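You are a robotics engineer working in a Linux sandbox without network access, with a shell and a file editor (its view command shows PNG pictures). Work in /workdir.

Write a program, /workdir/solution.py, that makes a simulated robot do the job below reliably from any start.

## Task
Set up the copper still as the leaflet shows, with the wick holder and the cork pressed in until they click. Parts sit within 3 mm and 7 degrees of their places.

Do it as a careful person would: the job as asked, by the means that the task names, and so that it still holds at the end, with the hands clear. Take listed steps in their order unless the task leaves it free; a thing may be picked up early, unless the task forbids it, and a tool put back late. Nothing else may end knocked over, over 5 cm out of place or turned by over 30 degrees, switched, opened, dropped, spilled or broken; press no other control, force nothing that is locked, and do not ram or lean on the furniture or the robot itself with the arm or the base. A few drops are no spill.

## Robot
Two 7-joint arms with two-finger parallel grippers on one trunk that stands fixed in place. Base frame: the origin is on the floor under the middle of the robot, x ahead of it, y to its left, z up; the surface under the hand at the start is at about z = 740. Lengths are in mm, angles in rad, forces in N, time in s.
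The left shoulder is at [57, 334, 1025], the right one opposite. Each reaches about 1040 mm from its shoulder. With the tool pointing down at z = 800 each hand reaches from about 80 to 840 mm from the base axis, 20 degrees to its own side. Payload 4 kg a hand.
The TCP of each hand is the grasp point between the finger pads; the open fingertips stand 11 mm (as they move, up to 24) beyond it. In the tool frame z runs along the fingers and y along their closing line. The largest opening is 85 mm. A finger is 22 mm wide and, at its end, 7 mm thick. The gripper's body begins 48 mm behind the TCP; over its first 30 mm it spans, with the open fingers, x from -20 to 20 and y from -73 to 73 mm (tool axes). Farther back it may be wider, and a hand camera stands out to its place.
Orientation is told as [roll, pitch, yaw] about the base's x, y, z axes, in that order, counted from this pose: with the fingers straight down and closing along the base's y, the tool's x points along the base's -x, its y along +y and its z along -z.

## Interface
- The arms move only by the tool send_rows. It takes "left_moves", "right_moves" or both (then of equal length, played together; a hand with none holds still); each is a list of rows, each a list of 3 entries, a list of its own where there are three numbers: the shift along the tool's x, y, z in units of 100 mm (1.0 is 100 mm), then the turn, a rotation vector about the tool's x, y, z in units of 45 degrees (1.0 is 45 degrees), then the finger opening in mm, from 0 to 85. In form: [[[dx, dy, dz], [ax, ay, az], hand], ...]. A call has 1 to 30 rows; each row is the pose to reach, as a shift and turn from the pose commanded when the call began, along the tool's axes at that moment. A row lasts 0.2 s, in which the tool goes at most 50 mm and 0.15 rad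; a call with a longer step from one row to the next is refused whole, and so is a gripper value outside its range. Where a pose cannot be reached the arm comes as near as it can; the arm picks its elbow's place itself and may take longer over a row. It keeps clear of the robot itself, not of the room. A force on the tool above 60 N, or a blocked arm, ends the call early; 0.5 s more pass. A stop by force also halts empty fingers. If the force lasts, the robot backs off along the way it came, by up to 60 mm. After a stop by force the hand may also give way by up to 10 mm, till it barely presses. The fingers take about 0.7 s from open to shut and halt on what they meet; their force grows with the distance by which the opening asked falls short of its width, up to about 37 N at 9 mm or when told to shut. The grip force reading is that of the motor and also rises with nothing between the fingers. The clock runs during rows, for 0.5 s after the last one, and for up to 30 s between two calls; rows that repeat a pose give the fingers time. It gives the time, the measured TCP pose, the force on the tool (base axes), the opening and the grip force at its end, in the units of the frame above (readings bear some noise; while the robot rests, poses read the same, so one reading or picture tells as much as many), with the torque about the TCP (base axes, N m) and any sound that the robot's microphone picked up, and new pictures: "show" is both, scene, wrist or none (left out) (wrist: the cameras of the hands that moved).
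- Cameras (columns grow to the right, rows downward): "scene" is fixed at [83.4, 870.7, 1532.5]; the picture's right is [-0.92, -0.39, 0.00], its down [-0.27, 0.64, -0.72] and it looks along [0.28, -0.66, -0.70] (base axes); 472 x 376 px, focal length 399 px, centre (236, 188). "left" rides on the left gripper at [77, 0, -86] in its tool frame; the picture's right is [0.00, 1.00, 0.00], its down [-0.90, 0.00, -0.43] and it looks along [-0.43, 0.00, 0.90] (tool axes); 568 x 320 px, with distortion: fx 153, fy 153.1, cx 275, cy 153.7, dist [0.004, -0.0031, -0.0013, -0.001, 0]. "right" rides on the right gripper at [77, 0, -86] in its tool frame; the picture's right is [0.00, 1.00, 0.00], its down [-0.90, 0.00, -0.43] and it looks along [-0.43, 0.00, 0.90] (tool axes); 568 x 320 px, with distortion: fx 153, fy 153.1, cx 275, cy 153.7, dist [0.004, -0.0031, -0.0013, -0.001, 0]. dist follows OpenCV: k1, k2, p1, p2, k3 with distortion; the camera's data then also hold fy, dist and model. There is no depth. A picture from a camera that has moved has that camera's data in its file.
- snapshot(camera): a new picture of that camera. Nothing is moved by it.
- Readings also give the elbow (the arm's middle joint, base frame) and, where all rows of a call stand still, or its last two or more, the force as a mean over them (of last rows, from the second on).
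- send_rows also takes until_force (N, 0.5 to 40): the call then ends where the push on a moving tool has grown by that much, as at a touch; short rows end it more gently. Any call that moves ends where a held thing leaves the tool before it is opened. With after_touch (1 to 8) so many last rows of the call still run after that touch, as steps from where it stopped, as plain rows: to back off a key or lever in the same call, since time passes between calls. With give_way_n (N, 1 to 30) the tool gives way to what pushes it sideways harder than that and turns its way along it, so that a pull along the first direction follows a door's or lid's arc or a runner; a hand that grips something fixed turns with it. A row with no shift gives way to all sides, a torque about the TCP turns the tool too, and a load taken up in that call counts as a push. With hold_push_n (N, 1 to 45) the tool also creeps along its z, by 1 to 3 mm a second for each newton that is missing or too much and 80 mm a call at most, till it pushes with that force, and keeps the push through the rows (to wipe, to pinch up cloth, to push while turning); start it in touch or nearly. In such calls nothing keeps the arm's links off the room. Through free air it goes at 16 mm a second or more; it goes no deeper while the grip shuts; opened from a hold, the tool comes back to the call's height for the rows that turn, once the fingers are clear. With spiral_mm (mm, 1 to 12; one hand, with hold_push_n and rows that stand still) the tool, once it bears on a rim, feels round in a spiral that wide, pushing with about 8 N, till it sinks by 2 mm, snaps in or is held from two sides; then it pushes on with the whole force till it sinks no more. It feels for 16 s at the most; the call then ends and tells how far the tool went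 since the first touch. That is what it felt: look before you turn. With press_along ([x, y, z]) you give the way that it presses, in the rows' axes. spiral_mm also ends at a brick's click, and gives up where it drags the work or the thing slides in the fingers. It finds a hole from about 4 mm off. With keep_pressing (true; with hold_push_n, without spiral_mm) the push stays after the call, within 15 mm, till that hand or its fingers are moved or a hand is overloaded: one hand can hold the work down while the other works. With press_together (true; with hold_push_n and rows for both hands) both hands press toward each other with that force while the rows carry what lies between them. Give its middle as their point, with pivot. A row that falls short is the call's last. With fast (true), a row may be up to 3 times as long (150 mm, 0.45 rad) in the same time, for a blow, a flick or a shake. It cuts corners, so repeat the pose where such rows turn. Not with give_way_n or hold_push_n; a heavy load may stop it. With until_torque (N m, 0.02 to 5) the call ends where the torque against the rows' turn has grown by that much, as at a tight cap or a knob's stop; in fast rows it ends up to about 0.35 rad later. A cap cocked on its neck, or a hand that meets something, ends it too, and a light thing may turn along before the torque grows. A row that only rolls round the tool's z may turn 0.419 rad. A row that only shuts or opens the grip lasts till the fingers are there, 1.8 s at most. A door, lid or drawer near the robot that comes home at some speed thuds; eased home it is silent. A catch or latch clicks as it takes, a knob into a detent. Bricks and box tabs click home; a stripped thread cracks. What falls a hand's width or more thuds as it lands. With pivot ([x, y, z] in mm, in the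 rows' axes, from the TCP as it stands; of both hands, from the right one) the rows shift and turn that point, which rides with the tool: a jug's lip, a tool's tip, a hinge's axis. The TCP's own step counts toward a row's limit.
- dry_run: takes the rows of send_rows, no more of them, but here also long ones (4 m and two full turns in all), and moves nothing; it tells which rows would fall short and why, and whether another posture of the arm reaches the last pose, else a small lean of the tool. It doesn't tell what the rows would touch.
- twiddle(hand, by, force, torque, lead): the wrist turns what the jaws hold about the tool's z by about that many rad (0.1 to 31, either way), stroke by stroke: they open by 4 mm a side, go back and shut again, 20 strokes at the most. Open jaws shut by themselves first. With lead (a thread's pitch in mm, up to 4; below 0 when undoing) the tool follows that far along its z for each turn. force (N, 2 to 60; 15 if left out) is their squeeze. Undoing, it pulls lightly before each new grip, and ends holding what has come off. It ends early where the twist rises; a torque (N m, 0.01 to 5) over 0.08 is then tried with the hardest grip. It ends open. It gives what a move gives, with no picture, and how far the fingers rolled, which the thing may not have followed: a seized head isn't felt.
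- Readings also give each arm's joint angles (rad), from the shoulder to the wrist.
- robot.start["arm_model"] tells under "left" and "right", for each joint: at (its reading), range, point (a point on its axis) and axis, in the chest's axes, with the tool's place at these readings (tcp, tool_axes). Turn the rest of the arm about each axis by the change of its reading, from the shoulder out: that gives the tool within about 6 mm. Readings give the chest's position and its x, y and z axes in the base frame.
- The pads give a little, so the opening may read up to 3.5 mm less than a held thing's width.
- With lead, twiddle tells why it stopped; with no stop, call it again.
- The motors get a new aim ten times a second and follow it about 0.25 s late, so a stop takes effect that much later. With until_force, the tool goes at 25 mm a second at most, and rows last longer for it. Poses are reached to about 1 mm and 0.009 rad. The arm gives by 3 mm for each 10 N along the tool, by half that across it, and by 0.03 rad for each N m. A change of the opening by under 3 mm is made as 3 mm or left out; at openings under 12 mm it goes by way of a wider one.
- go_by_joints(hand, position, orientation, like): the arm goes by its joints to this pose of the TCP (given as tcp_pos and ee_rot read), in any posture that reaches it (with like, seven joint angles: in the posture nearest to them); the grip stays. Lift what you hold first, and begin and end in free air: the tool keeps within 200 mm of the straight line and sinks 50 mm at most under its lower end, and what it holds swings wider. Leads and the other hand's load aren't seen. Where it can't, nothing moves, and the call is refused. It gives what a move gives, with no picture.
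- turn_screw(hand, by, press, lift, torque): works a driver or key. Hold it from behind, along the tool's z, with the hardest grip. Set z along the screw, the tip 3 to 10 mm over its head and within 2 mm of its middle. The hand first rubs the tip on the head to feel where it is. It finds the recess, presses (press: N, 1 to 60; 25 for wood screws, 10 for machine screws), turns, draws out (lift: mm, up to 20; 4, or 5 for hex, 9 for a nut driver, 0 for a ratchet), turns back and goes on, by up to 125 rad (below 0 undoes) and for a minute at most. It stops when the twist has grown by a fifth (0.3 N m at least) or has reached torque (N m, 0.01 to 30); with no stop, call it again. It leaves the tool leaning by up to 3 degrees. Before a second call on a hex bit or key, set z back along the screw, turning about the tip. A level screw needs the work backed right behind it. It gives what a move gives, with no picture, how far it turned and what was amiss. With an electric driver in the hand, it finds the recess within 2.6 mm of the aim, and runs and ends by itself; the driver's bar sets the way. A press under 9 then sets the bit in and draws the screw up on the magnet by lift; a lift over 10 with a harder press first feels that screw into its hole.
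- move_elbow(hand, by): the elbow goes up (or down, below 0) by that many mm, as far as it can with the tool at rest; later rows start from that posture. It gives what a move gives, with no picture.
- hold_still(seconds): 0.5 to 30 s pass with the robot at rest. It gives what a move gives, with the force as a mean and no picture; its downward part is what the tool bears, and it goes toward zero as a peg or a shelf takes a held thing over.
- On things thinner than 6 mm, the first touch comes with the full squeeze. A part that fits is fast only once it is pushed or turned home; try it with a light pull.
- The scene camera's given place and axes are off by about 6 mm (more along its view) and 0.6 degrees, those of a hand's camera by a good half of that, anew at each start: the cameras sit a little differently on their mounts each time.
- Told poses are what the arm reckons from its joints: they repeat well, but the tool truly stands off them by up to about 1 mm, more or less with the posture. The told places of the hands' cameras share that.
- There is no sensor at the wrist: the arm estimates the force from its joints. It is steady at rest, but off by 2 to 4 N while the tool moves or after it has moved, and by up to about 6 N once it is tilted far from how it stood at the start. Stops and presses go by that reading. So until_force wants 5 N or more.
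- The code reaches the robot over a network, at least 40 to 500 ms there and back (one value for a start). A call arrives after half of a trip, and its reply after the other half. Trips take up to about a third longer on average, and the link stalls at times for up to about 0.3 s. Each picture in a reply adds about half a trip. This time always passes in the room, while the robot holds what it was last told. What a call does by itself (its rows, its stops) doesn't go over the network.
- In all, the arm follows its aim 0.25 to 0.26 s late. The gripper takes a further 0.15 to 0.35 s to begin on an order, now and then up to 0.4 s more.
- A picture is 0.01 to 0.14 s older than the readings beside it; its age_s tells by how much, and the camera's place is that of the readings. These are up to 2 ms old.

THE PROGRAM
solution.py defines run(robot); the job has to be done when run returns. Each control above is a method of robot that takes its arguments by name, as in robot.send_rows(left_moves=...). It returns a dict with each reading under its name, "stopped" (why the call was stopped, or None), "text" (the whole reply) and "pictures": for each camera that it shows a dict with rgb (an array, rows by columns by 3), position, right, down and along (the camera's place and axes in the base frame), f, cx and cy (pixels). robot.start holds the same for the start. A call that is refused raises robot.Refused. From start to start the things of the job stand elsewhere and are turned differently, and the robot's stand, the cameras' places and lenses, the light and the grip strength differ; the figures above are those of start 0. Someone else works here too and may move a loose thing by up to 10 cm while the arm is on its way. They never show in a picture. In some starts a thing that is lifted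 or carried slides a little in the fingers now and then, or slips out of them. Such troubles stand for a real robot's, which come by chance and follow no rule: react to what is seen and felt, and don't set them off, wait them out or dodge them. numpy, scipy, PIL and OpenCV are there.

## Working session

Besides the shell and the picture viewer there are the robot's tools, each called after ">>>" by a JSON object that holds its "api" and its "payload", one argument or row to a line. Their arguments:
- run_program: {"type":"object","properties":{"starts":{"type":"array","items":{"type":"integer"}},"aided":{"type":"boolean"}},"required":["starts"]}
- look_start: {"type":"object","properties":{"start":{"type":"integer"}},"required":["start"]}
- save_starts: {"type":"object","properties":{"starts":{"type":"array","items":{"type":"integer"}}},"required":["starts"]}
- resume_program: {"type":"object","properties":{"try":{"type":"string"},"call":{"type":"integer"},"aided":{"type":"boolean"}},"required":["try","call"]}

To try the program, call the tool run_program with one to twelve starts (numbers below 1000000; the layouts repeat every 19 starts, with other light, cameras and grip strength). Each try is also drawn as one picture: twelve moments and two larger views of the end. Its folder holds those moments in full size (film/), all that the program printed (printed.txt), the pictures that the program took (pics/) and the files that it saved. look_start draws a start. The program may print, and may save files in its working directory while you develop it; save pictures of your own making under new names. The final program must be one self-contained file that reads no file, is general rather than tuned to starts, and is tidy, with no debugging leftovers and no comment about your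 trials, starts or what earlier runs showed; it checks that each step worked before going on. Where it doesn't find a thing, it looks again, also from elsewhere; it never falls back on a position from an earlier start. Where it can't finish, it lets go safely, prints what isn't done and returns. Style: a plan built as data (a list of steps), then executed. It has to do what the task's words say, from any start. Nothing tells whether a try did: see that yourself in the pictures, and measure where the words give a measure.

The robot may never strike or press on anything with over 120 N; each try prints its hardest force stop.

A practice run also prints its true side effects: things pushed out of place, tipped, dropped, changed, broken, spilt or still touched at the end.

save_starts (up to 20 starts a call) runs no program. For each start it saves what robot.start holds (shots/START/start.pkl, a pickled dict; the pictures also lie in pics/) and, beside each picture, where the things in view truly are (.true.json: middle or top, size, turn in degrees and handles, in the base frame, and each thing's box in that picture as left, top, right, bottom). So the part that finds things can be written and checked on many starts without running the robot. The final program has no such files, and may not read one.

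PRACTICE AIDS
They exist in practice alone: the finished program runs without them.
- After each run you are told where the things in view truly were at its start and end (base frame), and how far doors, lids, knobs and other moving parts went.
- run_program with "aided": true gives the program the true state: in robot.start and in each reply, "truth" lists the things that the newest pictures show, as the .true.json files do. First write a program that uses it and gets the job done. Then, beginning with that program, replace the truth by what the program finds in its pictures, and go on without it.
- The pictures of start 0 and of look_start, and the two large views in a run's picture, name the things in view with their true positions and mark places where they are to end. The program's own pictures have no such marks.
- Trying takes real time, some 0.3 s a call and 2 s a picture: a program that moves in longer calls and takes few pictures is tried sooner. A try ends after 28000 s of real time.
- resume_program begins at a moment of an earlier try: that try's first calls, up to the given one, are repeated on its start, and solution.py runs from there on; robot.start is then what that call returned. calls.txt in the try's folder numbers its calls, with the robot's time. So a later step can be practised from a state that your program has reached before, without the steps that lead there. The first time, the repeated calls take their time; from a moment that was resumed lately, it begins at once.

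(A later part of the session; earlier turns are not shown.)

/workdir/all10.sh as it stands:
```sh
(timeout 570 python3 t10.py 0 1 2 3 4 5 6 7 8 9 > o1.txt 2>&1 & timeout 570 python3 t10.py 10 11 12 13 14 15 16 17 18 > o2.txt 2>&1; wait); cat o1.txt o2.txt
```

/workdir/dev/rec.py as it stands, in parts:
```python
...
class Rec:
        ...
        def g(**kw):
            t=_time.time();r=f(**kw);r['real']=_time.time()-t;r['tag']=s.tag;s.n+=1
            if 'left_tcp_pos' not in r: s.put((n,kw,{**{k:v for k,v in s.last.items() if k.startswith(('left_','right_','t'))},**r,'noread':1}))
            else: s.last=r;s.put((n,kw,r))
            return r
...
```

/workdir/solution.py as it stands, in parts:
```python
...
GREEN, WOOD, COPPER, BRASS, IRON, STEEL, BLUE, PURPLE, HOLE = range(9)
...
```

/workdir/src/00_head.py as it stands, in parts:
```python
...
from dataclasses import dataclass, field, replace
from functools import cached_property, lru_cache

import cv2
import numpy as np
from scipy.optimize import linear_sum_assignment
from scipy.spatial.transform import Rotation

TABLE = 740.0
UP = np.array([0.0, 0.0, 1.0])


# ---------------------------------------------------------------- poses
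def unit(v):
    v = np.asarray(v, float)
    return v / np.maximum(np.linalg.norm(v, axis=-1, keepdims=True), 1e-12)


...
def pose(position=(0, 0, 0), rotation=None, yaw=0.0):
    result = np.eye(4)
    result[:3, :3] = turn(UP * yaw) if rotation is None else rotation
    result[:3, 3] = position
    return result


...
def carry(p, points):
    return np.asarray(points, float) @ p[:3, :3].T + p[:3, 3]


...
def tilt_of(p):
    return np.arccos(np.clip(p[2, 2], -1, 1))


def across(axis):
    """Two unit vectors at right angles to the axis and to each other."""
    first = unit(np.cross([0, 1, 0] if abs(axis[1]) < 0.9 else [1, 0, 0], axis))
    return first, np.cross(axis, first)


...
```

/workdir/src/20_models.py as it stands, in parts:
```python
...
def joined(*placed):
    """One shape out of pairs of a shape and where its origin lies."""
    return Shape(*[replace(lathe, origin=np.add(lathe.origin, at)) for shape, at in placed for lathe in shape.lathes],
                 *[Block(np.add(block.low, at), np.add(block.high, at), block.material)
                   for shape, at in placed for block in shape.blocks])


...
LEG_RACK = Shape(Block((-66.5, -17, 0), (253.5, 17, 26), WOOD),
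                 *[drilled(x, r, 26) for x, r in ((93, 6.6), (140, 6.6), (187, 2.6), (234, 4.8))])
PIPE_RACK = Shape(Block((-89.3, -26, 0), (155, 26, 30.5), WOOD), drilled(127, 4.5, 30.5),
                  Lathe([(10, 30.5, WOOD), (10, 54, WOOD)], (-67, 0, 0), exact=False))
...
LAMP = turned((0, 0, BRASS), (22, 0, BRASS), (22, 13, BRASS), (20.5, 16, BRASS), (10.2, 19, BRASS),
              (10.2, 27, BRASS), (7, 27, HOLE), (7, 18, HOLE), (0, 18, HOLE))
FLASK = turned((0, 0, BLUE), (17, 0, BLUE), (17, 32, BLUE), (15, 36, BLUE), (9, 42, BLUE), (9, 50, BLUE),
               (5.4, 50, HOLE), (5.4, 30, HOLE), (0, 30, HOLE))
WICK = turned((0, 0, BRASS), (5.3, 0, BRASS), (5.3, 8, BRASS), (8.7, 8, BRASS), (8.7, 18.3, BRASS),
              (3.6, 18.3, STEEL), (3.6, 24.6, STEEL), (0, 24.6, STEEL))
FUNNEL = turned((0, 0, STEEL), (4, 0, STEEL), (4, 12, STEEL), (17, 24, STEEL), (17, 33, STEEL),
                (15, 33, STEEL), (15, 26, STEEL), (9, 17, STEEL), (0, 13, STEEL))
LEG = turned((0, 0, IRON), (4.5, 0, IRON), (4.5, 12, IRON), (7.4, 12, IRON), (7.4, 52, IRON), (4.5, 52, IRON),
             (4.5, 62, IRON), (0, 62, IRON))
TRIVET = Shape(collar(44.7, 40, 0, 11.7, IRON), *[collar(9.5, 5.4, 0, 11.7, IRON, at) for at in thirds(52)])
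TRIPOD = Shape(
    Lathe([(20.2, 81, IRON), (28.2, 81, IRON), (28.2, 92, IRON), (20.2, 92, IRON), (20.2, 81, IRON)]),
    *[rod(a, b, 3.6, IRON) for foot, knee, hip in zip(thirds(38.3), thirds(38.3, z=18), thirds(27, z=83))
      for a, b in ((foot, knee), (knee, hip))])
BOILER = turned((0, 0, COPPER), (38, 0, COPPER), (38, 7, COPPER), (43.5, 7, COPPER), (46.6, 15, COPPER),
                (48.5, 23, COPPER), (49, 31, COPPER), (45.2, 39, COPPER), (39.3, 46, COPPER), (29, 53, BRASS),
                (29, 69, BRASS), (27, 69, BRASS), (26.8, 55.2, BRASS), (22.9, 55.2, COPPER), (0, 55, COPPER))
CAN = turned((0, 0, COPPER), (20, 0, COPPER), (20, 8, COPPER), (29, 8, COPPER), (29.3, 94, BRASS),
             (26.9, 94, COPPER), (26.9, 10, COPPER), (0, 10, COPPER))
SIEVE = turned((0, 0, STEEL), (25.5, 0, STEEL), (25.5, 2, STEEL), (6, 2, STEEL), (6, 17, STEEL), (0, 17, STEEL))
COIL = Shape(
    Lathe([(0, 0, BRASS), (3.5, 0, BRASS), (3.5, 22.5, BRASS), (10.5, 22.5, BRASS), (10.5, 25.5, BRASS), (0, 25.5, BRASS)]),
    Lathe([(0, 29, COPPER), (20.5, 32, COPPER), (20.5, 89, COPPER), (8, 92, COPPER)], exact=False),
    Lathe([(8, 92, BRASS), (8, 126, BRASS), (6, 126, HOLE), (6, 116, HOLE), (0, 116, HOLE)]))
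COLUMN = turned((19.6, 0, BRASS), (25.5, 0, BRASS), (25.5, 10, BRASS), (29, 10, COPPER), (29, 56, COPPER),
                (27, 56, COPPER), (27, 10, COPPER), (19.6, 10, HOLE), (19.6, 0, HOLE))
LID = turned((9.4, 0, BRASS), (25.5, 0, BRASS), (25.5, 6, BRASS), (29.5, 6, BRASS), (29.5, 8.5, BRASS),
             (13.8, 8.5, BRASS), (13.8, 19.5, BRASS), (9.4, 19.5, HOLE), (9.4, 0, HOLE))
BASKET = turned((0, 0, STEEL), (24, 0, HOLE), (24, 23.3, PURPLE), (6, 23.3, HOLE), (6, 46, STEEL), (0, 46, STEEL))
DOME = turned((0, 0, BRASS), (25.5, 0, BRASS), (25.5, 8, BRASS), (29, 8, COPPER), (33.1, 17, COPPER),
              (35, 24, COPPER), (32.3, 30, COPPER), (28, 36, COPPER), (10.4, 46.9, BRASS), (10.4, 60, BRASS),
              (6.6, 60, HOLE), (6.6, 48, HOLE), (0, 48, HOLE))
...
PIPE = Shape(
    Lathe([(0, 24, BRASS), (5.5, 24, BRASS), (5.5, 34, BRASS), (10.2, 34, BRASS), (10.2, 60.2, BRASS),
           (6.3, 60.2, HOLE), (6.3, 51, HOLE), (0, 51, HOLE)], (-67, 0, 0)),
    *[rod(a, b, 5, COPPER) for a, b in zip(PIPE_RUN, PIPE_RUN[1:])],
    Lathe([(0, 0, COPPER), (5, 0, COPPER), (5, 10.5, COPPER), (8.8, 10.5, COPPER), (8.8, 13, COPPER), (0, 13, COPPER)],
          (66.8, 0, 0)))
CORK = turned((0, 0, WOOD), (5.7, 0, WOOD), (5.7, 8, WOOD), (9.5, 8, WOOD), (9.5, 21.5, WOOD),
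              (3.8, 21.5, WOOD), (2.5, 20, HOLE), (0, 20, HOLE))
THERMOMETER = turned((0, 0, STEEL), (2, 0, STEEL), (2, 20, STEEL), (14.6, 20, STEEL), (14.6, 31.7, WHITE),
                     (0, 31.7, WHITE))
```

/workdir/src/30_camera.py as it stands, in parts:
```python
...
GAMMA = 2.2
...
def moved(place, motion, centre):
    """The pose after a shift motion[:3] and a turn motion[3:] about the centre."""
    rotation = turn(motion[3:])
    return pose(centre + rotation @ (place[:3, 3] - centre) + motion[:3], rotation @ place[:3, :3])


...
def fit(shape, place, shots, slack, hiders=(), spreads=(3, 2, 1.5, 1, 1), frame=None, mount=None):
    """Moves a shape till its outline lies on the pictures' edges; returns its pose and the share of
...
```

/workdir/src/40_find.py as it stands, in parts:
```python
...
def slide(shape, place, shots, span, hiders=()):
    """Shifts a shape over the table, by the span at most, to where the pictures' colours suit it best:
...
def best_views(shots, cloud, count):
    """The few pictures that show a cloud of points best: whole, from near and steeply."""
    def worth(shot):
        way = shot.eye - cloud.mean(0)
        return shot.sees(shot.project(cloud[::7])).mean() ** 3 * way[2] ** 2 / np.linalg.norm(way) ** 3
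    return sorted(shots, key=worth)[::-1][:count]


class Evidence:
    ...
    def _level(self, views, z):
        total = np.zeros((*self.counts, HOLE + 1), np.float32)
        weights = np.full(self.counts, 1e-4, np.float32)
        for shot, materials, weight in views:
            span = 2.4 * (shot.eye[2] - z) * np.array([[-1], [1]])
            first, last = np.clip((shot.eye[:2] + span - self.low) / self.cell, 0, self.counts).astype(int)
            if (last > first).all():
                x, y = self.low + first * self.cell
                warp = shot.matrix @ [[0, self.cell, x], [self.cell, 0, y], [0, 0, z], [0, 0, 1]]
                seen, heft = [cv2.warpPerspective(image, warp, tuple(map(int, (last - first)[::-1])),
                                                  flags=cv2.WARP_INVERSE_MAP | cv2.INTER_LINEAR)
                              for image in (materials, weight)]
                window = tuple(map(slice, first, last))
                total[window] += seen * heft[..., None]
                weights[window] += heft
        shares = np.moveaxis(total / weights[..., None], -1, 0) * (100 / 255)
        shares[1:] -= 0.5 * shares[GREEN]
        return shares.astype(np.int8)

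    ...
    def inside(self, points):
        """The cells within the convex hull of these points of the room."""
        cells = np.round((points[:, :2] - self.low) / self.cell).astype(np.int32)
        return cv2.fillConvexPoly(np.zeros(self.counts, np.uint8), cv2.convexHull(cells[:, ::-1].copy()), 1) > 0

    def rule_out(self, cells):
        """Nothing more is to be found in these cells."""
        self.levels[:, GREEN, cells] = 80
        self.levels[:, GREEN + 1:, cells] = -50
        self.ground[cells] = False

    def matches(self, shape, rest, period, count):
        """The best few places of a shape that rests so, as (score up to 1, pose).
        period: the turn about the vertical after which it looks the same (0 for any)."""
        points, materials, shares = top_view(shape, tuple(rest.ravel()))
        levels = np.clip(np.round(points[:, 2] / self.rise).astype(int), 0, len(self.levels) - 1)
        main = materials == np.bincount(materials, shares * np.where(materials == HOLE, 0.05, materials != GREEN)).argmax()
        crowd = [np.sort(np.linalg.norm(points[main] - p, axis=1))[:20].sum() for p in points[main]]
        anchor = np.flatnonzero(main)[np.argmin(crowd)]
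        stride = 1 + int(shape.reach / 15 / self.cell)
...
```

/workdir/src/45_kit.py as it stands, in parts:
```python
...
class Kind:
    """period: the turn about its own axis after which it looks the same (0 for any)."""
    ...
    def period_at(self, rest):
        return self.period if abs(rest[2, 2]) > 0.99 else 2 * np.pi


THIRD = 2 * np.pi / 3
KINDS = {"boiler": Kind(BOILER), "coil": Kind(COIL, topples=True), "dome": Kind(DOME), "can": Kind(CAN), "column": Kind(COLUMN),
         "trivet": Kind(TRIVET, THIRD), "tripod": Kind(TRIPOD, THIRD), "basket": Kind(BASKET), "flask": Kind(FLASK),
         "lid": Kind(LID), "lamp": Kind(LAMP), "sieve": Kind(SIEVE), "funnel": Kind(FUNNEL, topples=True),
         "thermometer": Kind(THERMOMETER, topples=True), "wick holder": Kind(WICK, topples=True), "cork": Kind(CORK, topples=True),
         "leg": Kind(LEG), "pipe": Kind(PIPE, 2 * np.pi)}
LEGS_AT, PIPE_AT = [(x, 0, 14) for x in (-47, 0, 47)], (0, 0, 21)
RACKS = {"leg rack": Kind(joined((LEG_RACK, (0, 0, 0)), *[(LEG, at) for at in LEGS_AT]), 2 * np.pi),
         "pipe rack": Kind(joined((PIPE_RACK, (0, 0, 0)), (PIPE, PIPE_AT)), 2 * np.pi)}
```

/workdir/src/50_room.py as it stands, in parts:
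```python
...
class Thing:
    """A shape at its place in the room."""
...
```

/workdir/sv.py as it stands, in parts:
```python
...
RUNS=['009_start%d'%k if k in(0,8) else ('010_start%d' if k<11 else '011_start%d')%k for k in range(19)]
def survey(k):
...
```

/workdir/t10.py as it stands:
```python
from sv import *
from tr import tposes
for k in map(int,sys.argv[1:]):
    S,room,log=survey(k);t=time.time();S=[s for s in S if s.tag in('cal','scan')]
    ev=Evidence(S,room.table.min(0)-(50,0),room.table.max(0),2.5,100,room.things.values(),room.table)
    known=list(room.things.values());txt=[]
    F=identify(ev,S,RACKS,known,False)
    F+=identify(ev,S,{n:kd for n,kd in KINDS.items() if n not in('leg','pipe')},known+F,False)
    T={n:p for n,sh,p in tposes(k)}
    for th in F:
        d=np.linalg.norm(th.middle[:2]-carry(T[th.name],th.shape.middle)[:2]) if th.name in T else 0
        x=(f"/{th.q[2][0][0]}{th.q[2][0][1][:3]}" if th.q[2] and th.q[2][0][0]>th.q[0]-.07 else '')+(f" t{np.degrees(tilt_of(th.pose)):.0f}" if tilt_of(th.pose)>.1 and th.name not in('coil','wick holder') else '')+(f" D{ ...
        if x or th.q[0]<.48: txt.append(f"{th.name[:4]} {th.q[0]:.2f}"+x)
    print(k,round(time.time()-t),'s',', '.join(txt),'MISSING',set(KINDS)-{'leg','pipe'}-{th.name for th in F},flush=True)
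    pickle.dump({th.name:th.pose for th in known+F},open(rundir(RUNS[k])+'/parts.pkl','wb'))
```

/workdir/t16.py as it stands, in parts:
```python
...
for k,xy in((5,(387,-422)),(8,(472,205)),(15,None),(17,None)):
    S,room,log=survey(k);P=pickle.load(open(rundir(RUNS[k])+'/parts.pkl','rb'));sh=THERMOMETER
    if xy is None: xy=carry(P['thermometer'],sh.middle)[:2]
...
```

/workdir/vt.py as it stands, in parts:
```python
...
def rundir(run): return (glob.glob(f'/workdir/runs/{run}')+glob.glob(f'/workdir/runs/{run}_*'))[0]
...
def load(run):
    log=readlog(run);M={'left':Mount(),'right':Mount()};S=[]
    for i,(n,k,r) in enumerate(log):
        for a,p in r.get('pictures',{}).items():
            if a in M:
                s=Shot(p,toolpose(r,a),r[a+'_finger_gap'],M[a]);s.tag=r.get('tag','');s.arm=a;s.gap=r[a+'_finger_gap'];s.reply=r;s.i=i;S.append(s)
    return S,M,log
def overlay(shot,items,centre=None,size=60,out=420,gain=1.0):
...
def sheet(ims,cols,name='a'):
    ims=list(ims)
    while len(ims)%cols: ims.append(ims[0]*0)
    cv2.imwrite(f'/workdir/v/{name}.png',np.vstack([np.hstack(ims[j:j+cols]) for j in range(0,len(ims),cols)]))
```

View /workdir/v/a.png

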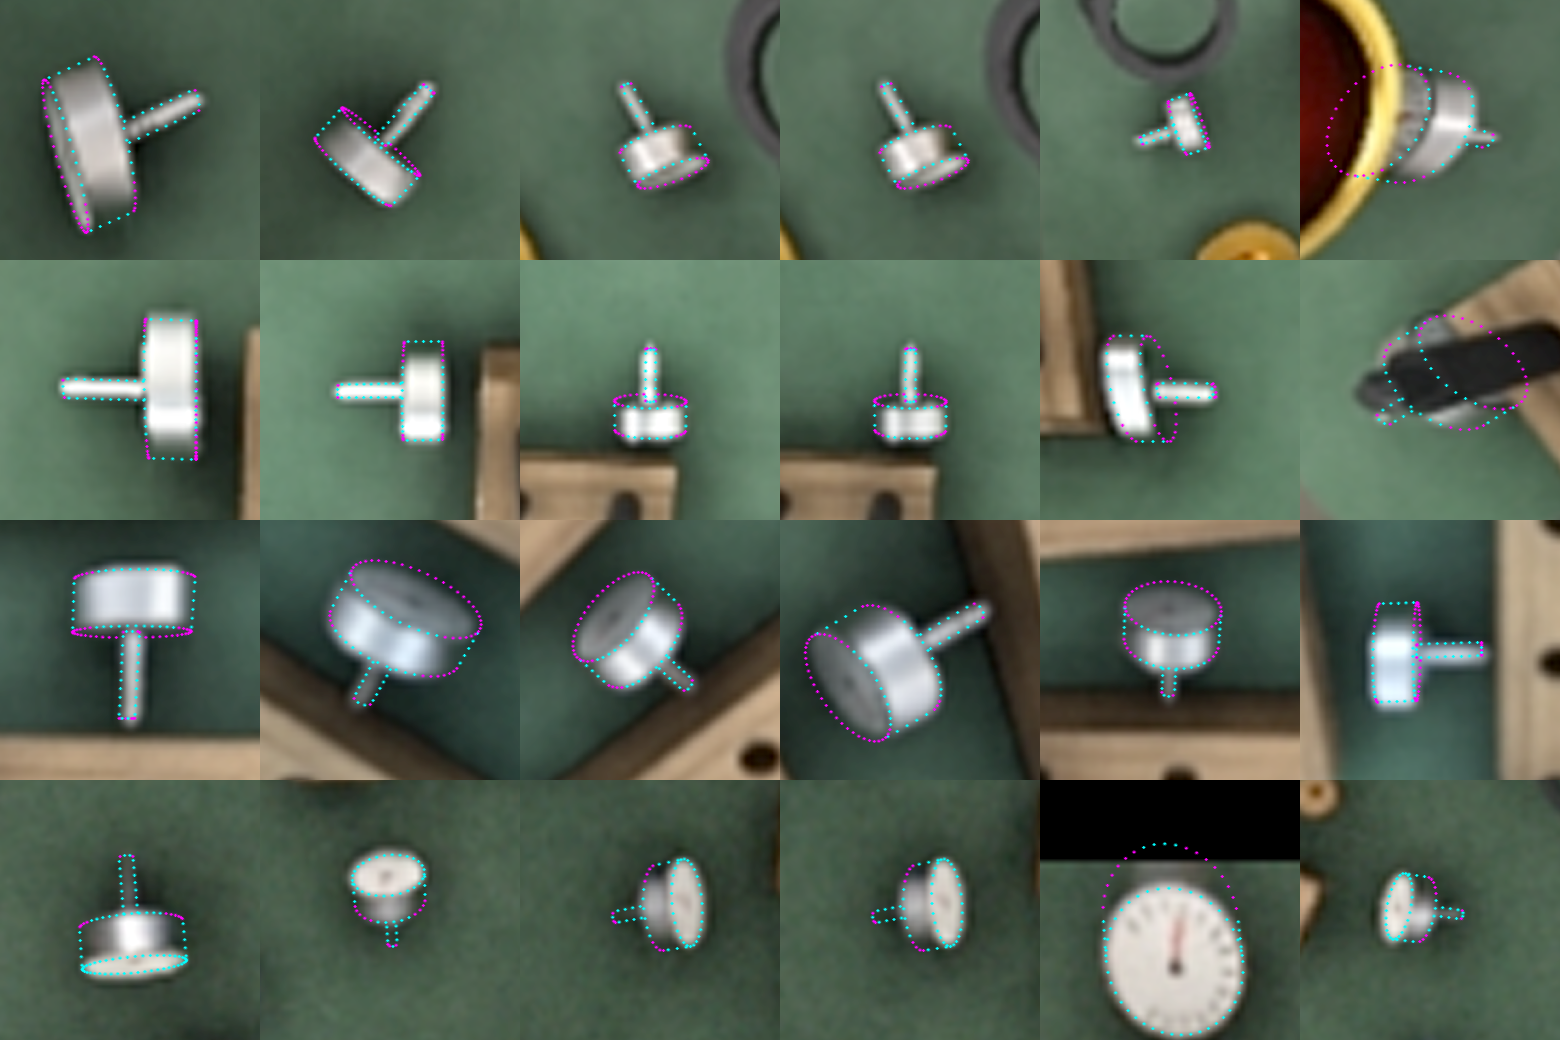

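```bash
cd /workdir && cat > src/65_search.py <<'E'


# ---------------------------------------------------------------- telling the parts apart

ON_TABLE = np.array([1, 1, 0, 0, 0, 0])
TURNING = np.array([0, 0, 0, 0, 0, 1])
LIKELY, SURE = 0.33, 0.45      # qualities of a match


def home_in(kind, place, shots, hiders, span=None):
    """From a rough place of a resting part to the true one; returns the quality (up to 1) and the pose."""
    shape, turns = kind.shape, kind.period_at(place) > 0
    shots = best_views(shots, carry(place, shape.points), 3)
    suits, place = slide(shape, place, shots, span or 6 + shape.reach / 4, hiders)
    if suits < 0.15:
        return 0.0, place
    if turns:
        centre = carry(place, shape.points.mean(0))
        place = max((slide(shape, moved(place, TURNING * yaw * min(0.3, 12 / shape.reach), centre), shots, 5, hiders)
                     for yaw in (-1, -0.5, 0, 0.5, 1)), key=first)[1]
    place, support = fit(shape, place, shots, 4 * ON_TABLE + 0.15 * TURNING * turns, hiders, (2.5, 2, 1.5, 1, 1))
    return (support + slide(shape, place, shots, 0, hiders)[0]) / 2, place


def poses_at(kind, rests, spot, shots, hiders):
    """The three ways of resting with its middle near a spot that suit the pictures best."""
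    shots, tried = best_views(shots, spot + kind.shape.points - kind.shape.middle, 2), []
    for rest in rests:
        for yaw in np.arange(0, kind.period_at(rest) + 0.01, min(0.55, 20 / kind.shape.reach)):
            place = pose(yaw=yaw) @ rest
            place[:3, 3] += np.r_[(spot - carry(place, kind.shape.middle))[:2], TABLE]
            tried.append(slide(kind.shape, place, shots, 6 + kind.shape.reach / 4, hiders))
            if tried[0][0] < 0 and len(tried) > 3 and max(tried, key=first)[0] < 0:
                break
    return [place for _, place in sorted(tried, key=first)[-3:]]


def guesses_for(name, rests, evidence, shots, hiders):
    """Places where a part may be, as (quality, thing)."""
    kind, places = KINDS[name], []
    for rest in rests:
        places += [place for score, place in evidence.matches(kind.shape, rest, kind.period_at(rest), 3) if score > 0.04]
    if kind.shape.reach < 40 and len(rests) > 1:
        spots = []
        for middle in [carry(place, kind.shape.middle) for place in places] + evidence.spots(2):
            if all(np.linalg.norm((middle - spot)[:2]) > 12 for spot in spots):
                spots.append(middle)
        places = [place for spot in spots for place in poses_at(kind, rests, spot, shots, hiders)]
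    else:
        places += [moved(place, TURNING * np.pi, carry(place, kind.shape.middle))
                   for place in places if kind.period_at(place) > THIRD]
    fits = [home_in(kind, place, shots, hiders) for place in places]
    return [(quality, Thing(name, kind.shape, place)) for quality, place in fits if quality > LIKELY]


def overlap(one, other):
    """Whether the middle of the smaller of two things lies within the larger one, seen from above."""
    small, large = sorted((one, other), key=lambda thing: thing.shape.reach)
    hull = cv2.convexHull(np.ascontiguousarray(large.body.points[:, :2]))
    return cv2.pointPolygonTest(hull, tuple(map(float, small.middle[:2])), True) > -2


def identify(names, evidence, shots, known, any_rest=False):
    """Finds these parts one by one, the surest first; returns them as (quality, thing)."""
    found, guesses, known = [], {}, list(known)
    while True:
        missing = [name for name in names if all(name != thing.name for _, thing in found)]
        for name in missing:
            if name not in guesses:
                rests = KINDS[name].rests if any_rest else KINDS[name].usual
                guesses[name] = [guess for guess in guesses_for(name, rests, evidence, shots, known)
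                                 if not any(overlap(guess[1], other) for other in known)]
        if not any(guesses[name] for name in missing):
            return found
        found.append(max((guess for name in missing for guess in guesses[name]), key=first))
        known.append(found[-1][1])
        known[-1].q = (found[-1][0], sorted([(round(g[0], 2), g[1].name) for n in missing for g in guesses[n] if overlap(g[1], known[-1]) and (g[1].name != known[-1].name or g[1].pose[:3, 2] @ known[-1].pose[:3, 2] < 0.9 or 'rack' in g[1].name and g[1].pose[:3, 0] @ known[-1].pose[:3, 0] < 0.9)])[-1:])  # DEV
        evidence.rule_out(evidence.inside(known[-1].body.points))
        guesses = {name: [guess for guess in guesses[name] if not overlap(guess[1], known[-1])] for name in missing}
        if max((guess[0] for rest in guesses.values() for guess in rest), default=0) < SURE + 0.1:
            guesses = {name: rest for name, rest in guesses.items() if rest and max(rest, key=first)[0] > SURE}
E
python3 - <<'E'
p='/workdir/src/00_head.py';s=open(p).read()
s=s.replace("from functools import cached_property, lru_cache\n","from functools import cached_property, lru_cache\nfrom operator import itemgetter\n").replace("from scipy.optimize import linear_sum_assignment\n","")
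s=s.replace("UP = np.array([0.0, 0.0, 1.0])\n","UP = np.array([0.0, 0.0, 1.0])\nfirst = itemgetter(0)\n")
s=s.replace('''    first = unit(np.cross([0, 1, 0] if abs(axis[1]) < 0.9 else [1, 0, 0], axis))
    return first, np.cross(axis, first)''','''    one = unit(np.cross([0, 1, 0] if abs(axis[1]) < 0.9 else [1, 0, 0], axis))
    return one, np.cross(axis, one)''')
open(p,'w').write(s)
p='/workdir/src/45_kit.py';s=open(p).read()
a=s.index("THIRD =")
s=s[:a]+'''THIRD = 2 * np.pi / 3
LEGS_AT, PIPE_AT = [(x, 0, 14) for x in (-47, 0, 47)], (0, 0, 21)
LEG_KIND = Kind(LEG)
KINDS = {
    "leg rack": Kind(joined((LEG_RACK, (0, 0, 0)), *[(LEG, at) for at in LEGS_AT]), 2 * np.pi),
    "pipe rack": Kind(joined((PIPE_RACK, (0, 0, 0)), (PIPE, PIPE_AT)), 2 * np.pi),
    "first leg": LEG_KIND, "second leg": LEG_KIND, "third leg": LEG_KIND, "pipe": Kind(PIPE, 2 * np.pi),
    "boiler": Kind(BOILER), "dome": Kind(DOME), "can": Kind(CAN), "column": Kind(COLUMN),
    "trivet": Kind(TRIVET, THIRD), "tripod": Kind(TRIPOD, THIRD), "basket": Kind(BASKET), "flask": Kind(FLASK),
    "lid": Kind(LID), "lamp": Kind(LAMP), "sieve": Kind(SIEVE), "coil": Kind(COIL, topples=True),
    "funnel": Kind(FUNNEL, topples=True), "thermometer": Kind(THERMOMETER, topples=True),
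    "wick holder": Kind(WICK, topples=True), "cork": Kind(CORK, topples=True)}
RACKS, LEGS, LOOSE = list(KINDS)[:2], list(KINDS)[2:5], list(KINDS)[6:]
'''
open(p,'w').write(s)
p='/workdir/src/40_find.py';s=open(p).read()
s=s.replace('''    def matches(self''','''    def spots(self, count):
        """The middles of the few largest patches on the table that are not green and not yet explained."""
        other = self.levels[1:6, GREEN + 1:].clip(0).sum(1, dtype=np.int16).max(0) > 55
        mask = cv2.morphologyEx((other & self.ground).astype(np.uint8), cv2.MORPH_OPEN, np.ones((3, 3)))
        _, _, stats, middles = cv2.connectedComponentsWithStats(mask)
        width = np.minimum(stats[1:, cv2.CC_STAT_WIDTH], stats[1:, cv2.CC_STAT_HEIGHT])
        return [np.r_[self.low + self.cell * middles[1 + i, ::-1], TABLE + 15] for i in np.argsort(-width)[:count]]

    def matches(self''')
s=s.replace("first, last = np.clip","start, end = np.clip").replace("if (last > first).all():","if (end > start).all():").replace("self.low + first * self.cell","self.low + start * self.cell").replace("(last - first)[::-1]","(end - start)[::-1]").replace("map(slice, first, last)","map(slice, start, end)")
open(p,'w').write(s)
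p='/workdir/t10.py';s=open(p).read()
s=s.replace("F=identify(ev,S,RACKS,known,False)","F=[t for q,t in identify(RACKS,ev,S,known)]").replace("F+=identify(ev,S,{n:kd for n,kd in KINDS.items() if n not in('leg','pipe')},known+F,False)","F+=[t for q,t in identify(LOOSE,ev,S,known+F)]").replace("th.q[2]","th.q[1]").replace("set(KINDS)-{'leg','pipe'}-","set(LOOSE)-").replace("th.q[0]<.48","th.q[0]<.42")
s=s.replace(",flush=True)",",[p[:2].round() for p in ev.spots(2)],flush=True)")
open(p,'w').write(s)
E
bash all10.sh
```

```text
0 27 s wick 0.57/0.5wic MISSING set() [array([209., 460.]), array([273., 278.])]
1 32 s trip 0.39 MISSING set() [array([ 856., -256.]), array([ 252., -344.])]
2 25 s  MISSING set() [array([ 620., -405.]), array([ 513., -382.])]
3 30 s wick 0.53/0.49wic, trip 0.38 MISSING set() [array([ 545., -237.]), array([ 925., -199.])]
4 22 s pipe 0.52/0.47pip, wick 0.59/0.55wic MISSING set() [array([383.,  56.]), array([252., -94.])]
5 27 s ther 0.63 t90 MISSING set() [array([ 334., -312.]), array([957., 260.])]
6 26 s triv 0.41 MISSING set() [array([443.,  33.]), array([386.,  26.])]
7 22 s  MISSING set() [array([ 755., -255.]), array([ 252., -169.])]
8 27 s wick 0.62/0.59wic, triv 0.41, ther 0.67 t90 MISSING set() [array([ 727., -263.]), array([ 651., -282.])]
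9 17 s  MISSING set() [array([ 320., -375.]), array([ 612., -398.])]
10 24 s  MISSING set() [array([1055.,  146.]), array([460., 424.])]
11 20 s wick 0.60/0.56wic, cork 0.50 t90 MISSING set() [array([380., 107.]), array([256., 118.])]
12 26 s  MISSING set() [array([ 521., -427.]), array([ 482., -468.])]
13 37 s can 0.39 D53 MISSING set() [array([ 738., -131.]), array([ 405., -210.])]
14 24 s  MISSING set() [array([ 680., -370.]), array([ 638., -333.])]
15 23 s ther 0.47/0.43the t90 MISSING set() [array([397., 123.]), array([466.,  21.])]
16 26 s funn 0.64 D4, trip 0.34 MISSING set() [array([ 346., -219.]), array([ 685., -415.])]
17 28 s ther 0.68 t58 MISSING set() [array([401., 407.]), array([252., -28.])]
18 23 s  MISSING set() [array([ 345., -578.]), array([ 605., -488.])]
```

```bash
cd /workdir
cat > t11.py <<'E'
from sv import *
ims=[]
for k in range(19):
    S,room,log=survey(k);P=pickle.load(open(rundir(RUNS[k])+'/parts.pkl','rb'));sh=WICK;pl=P['wick holder']
    for s in best_views(S,carry(pl,sh.points),2): ims.append(overlay(s,[(sh,pl)],size=36,out=196))
    cv2.putText(ims[-2],f'{k} t{np.degrees(tilt_of(pl)):.0f}',(3,15),0,.5,(255,255,255))
sheet(ims,8)
E
python3 t11.py
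```

```text
(no output)
```

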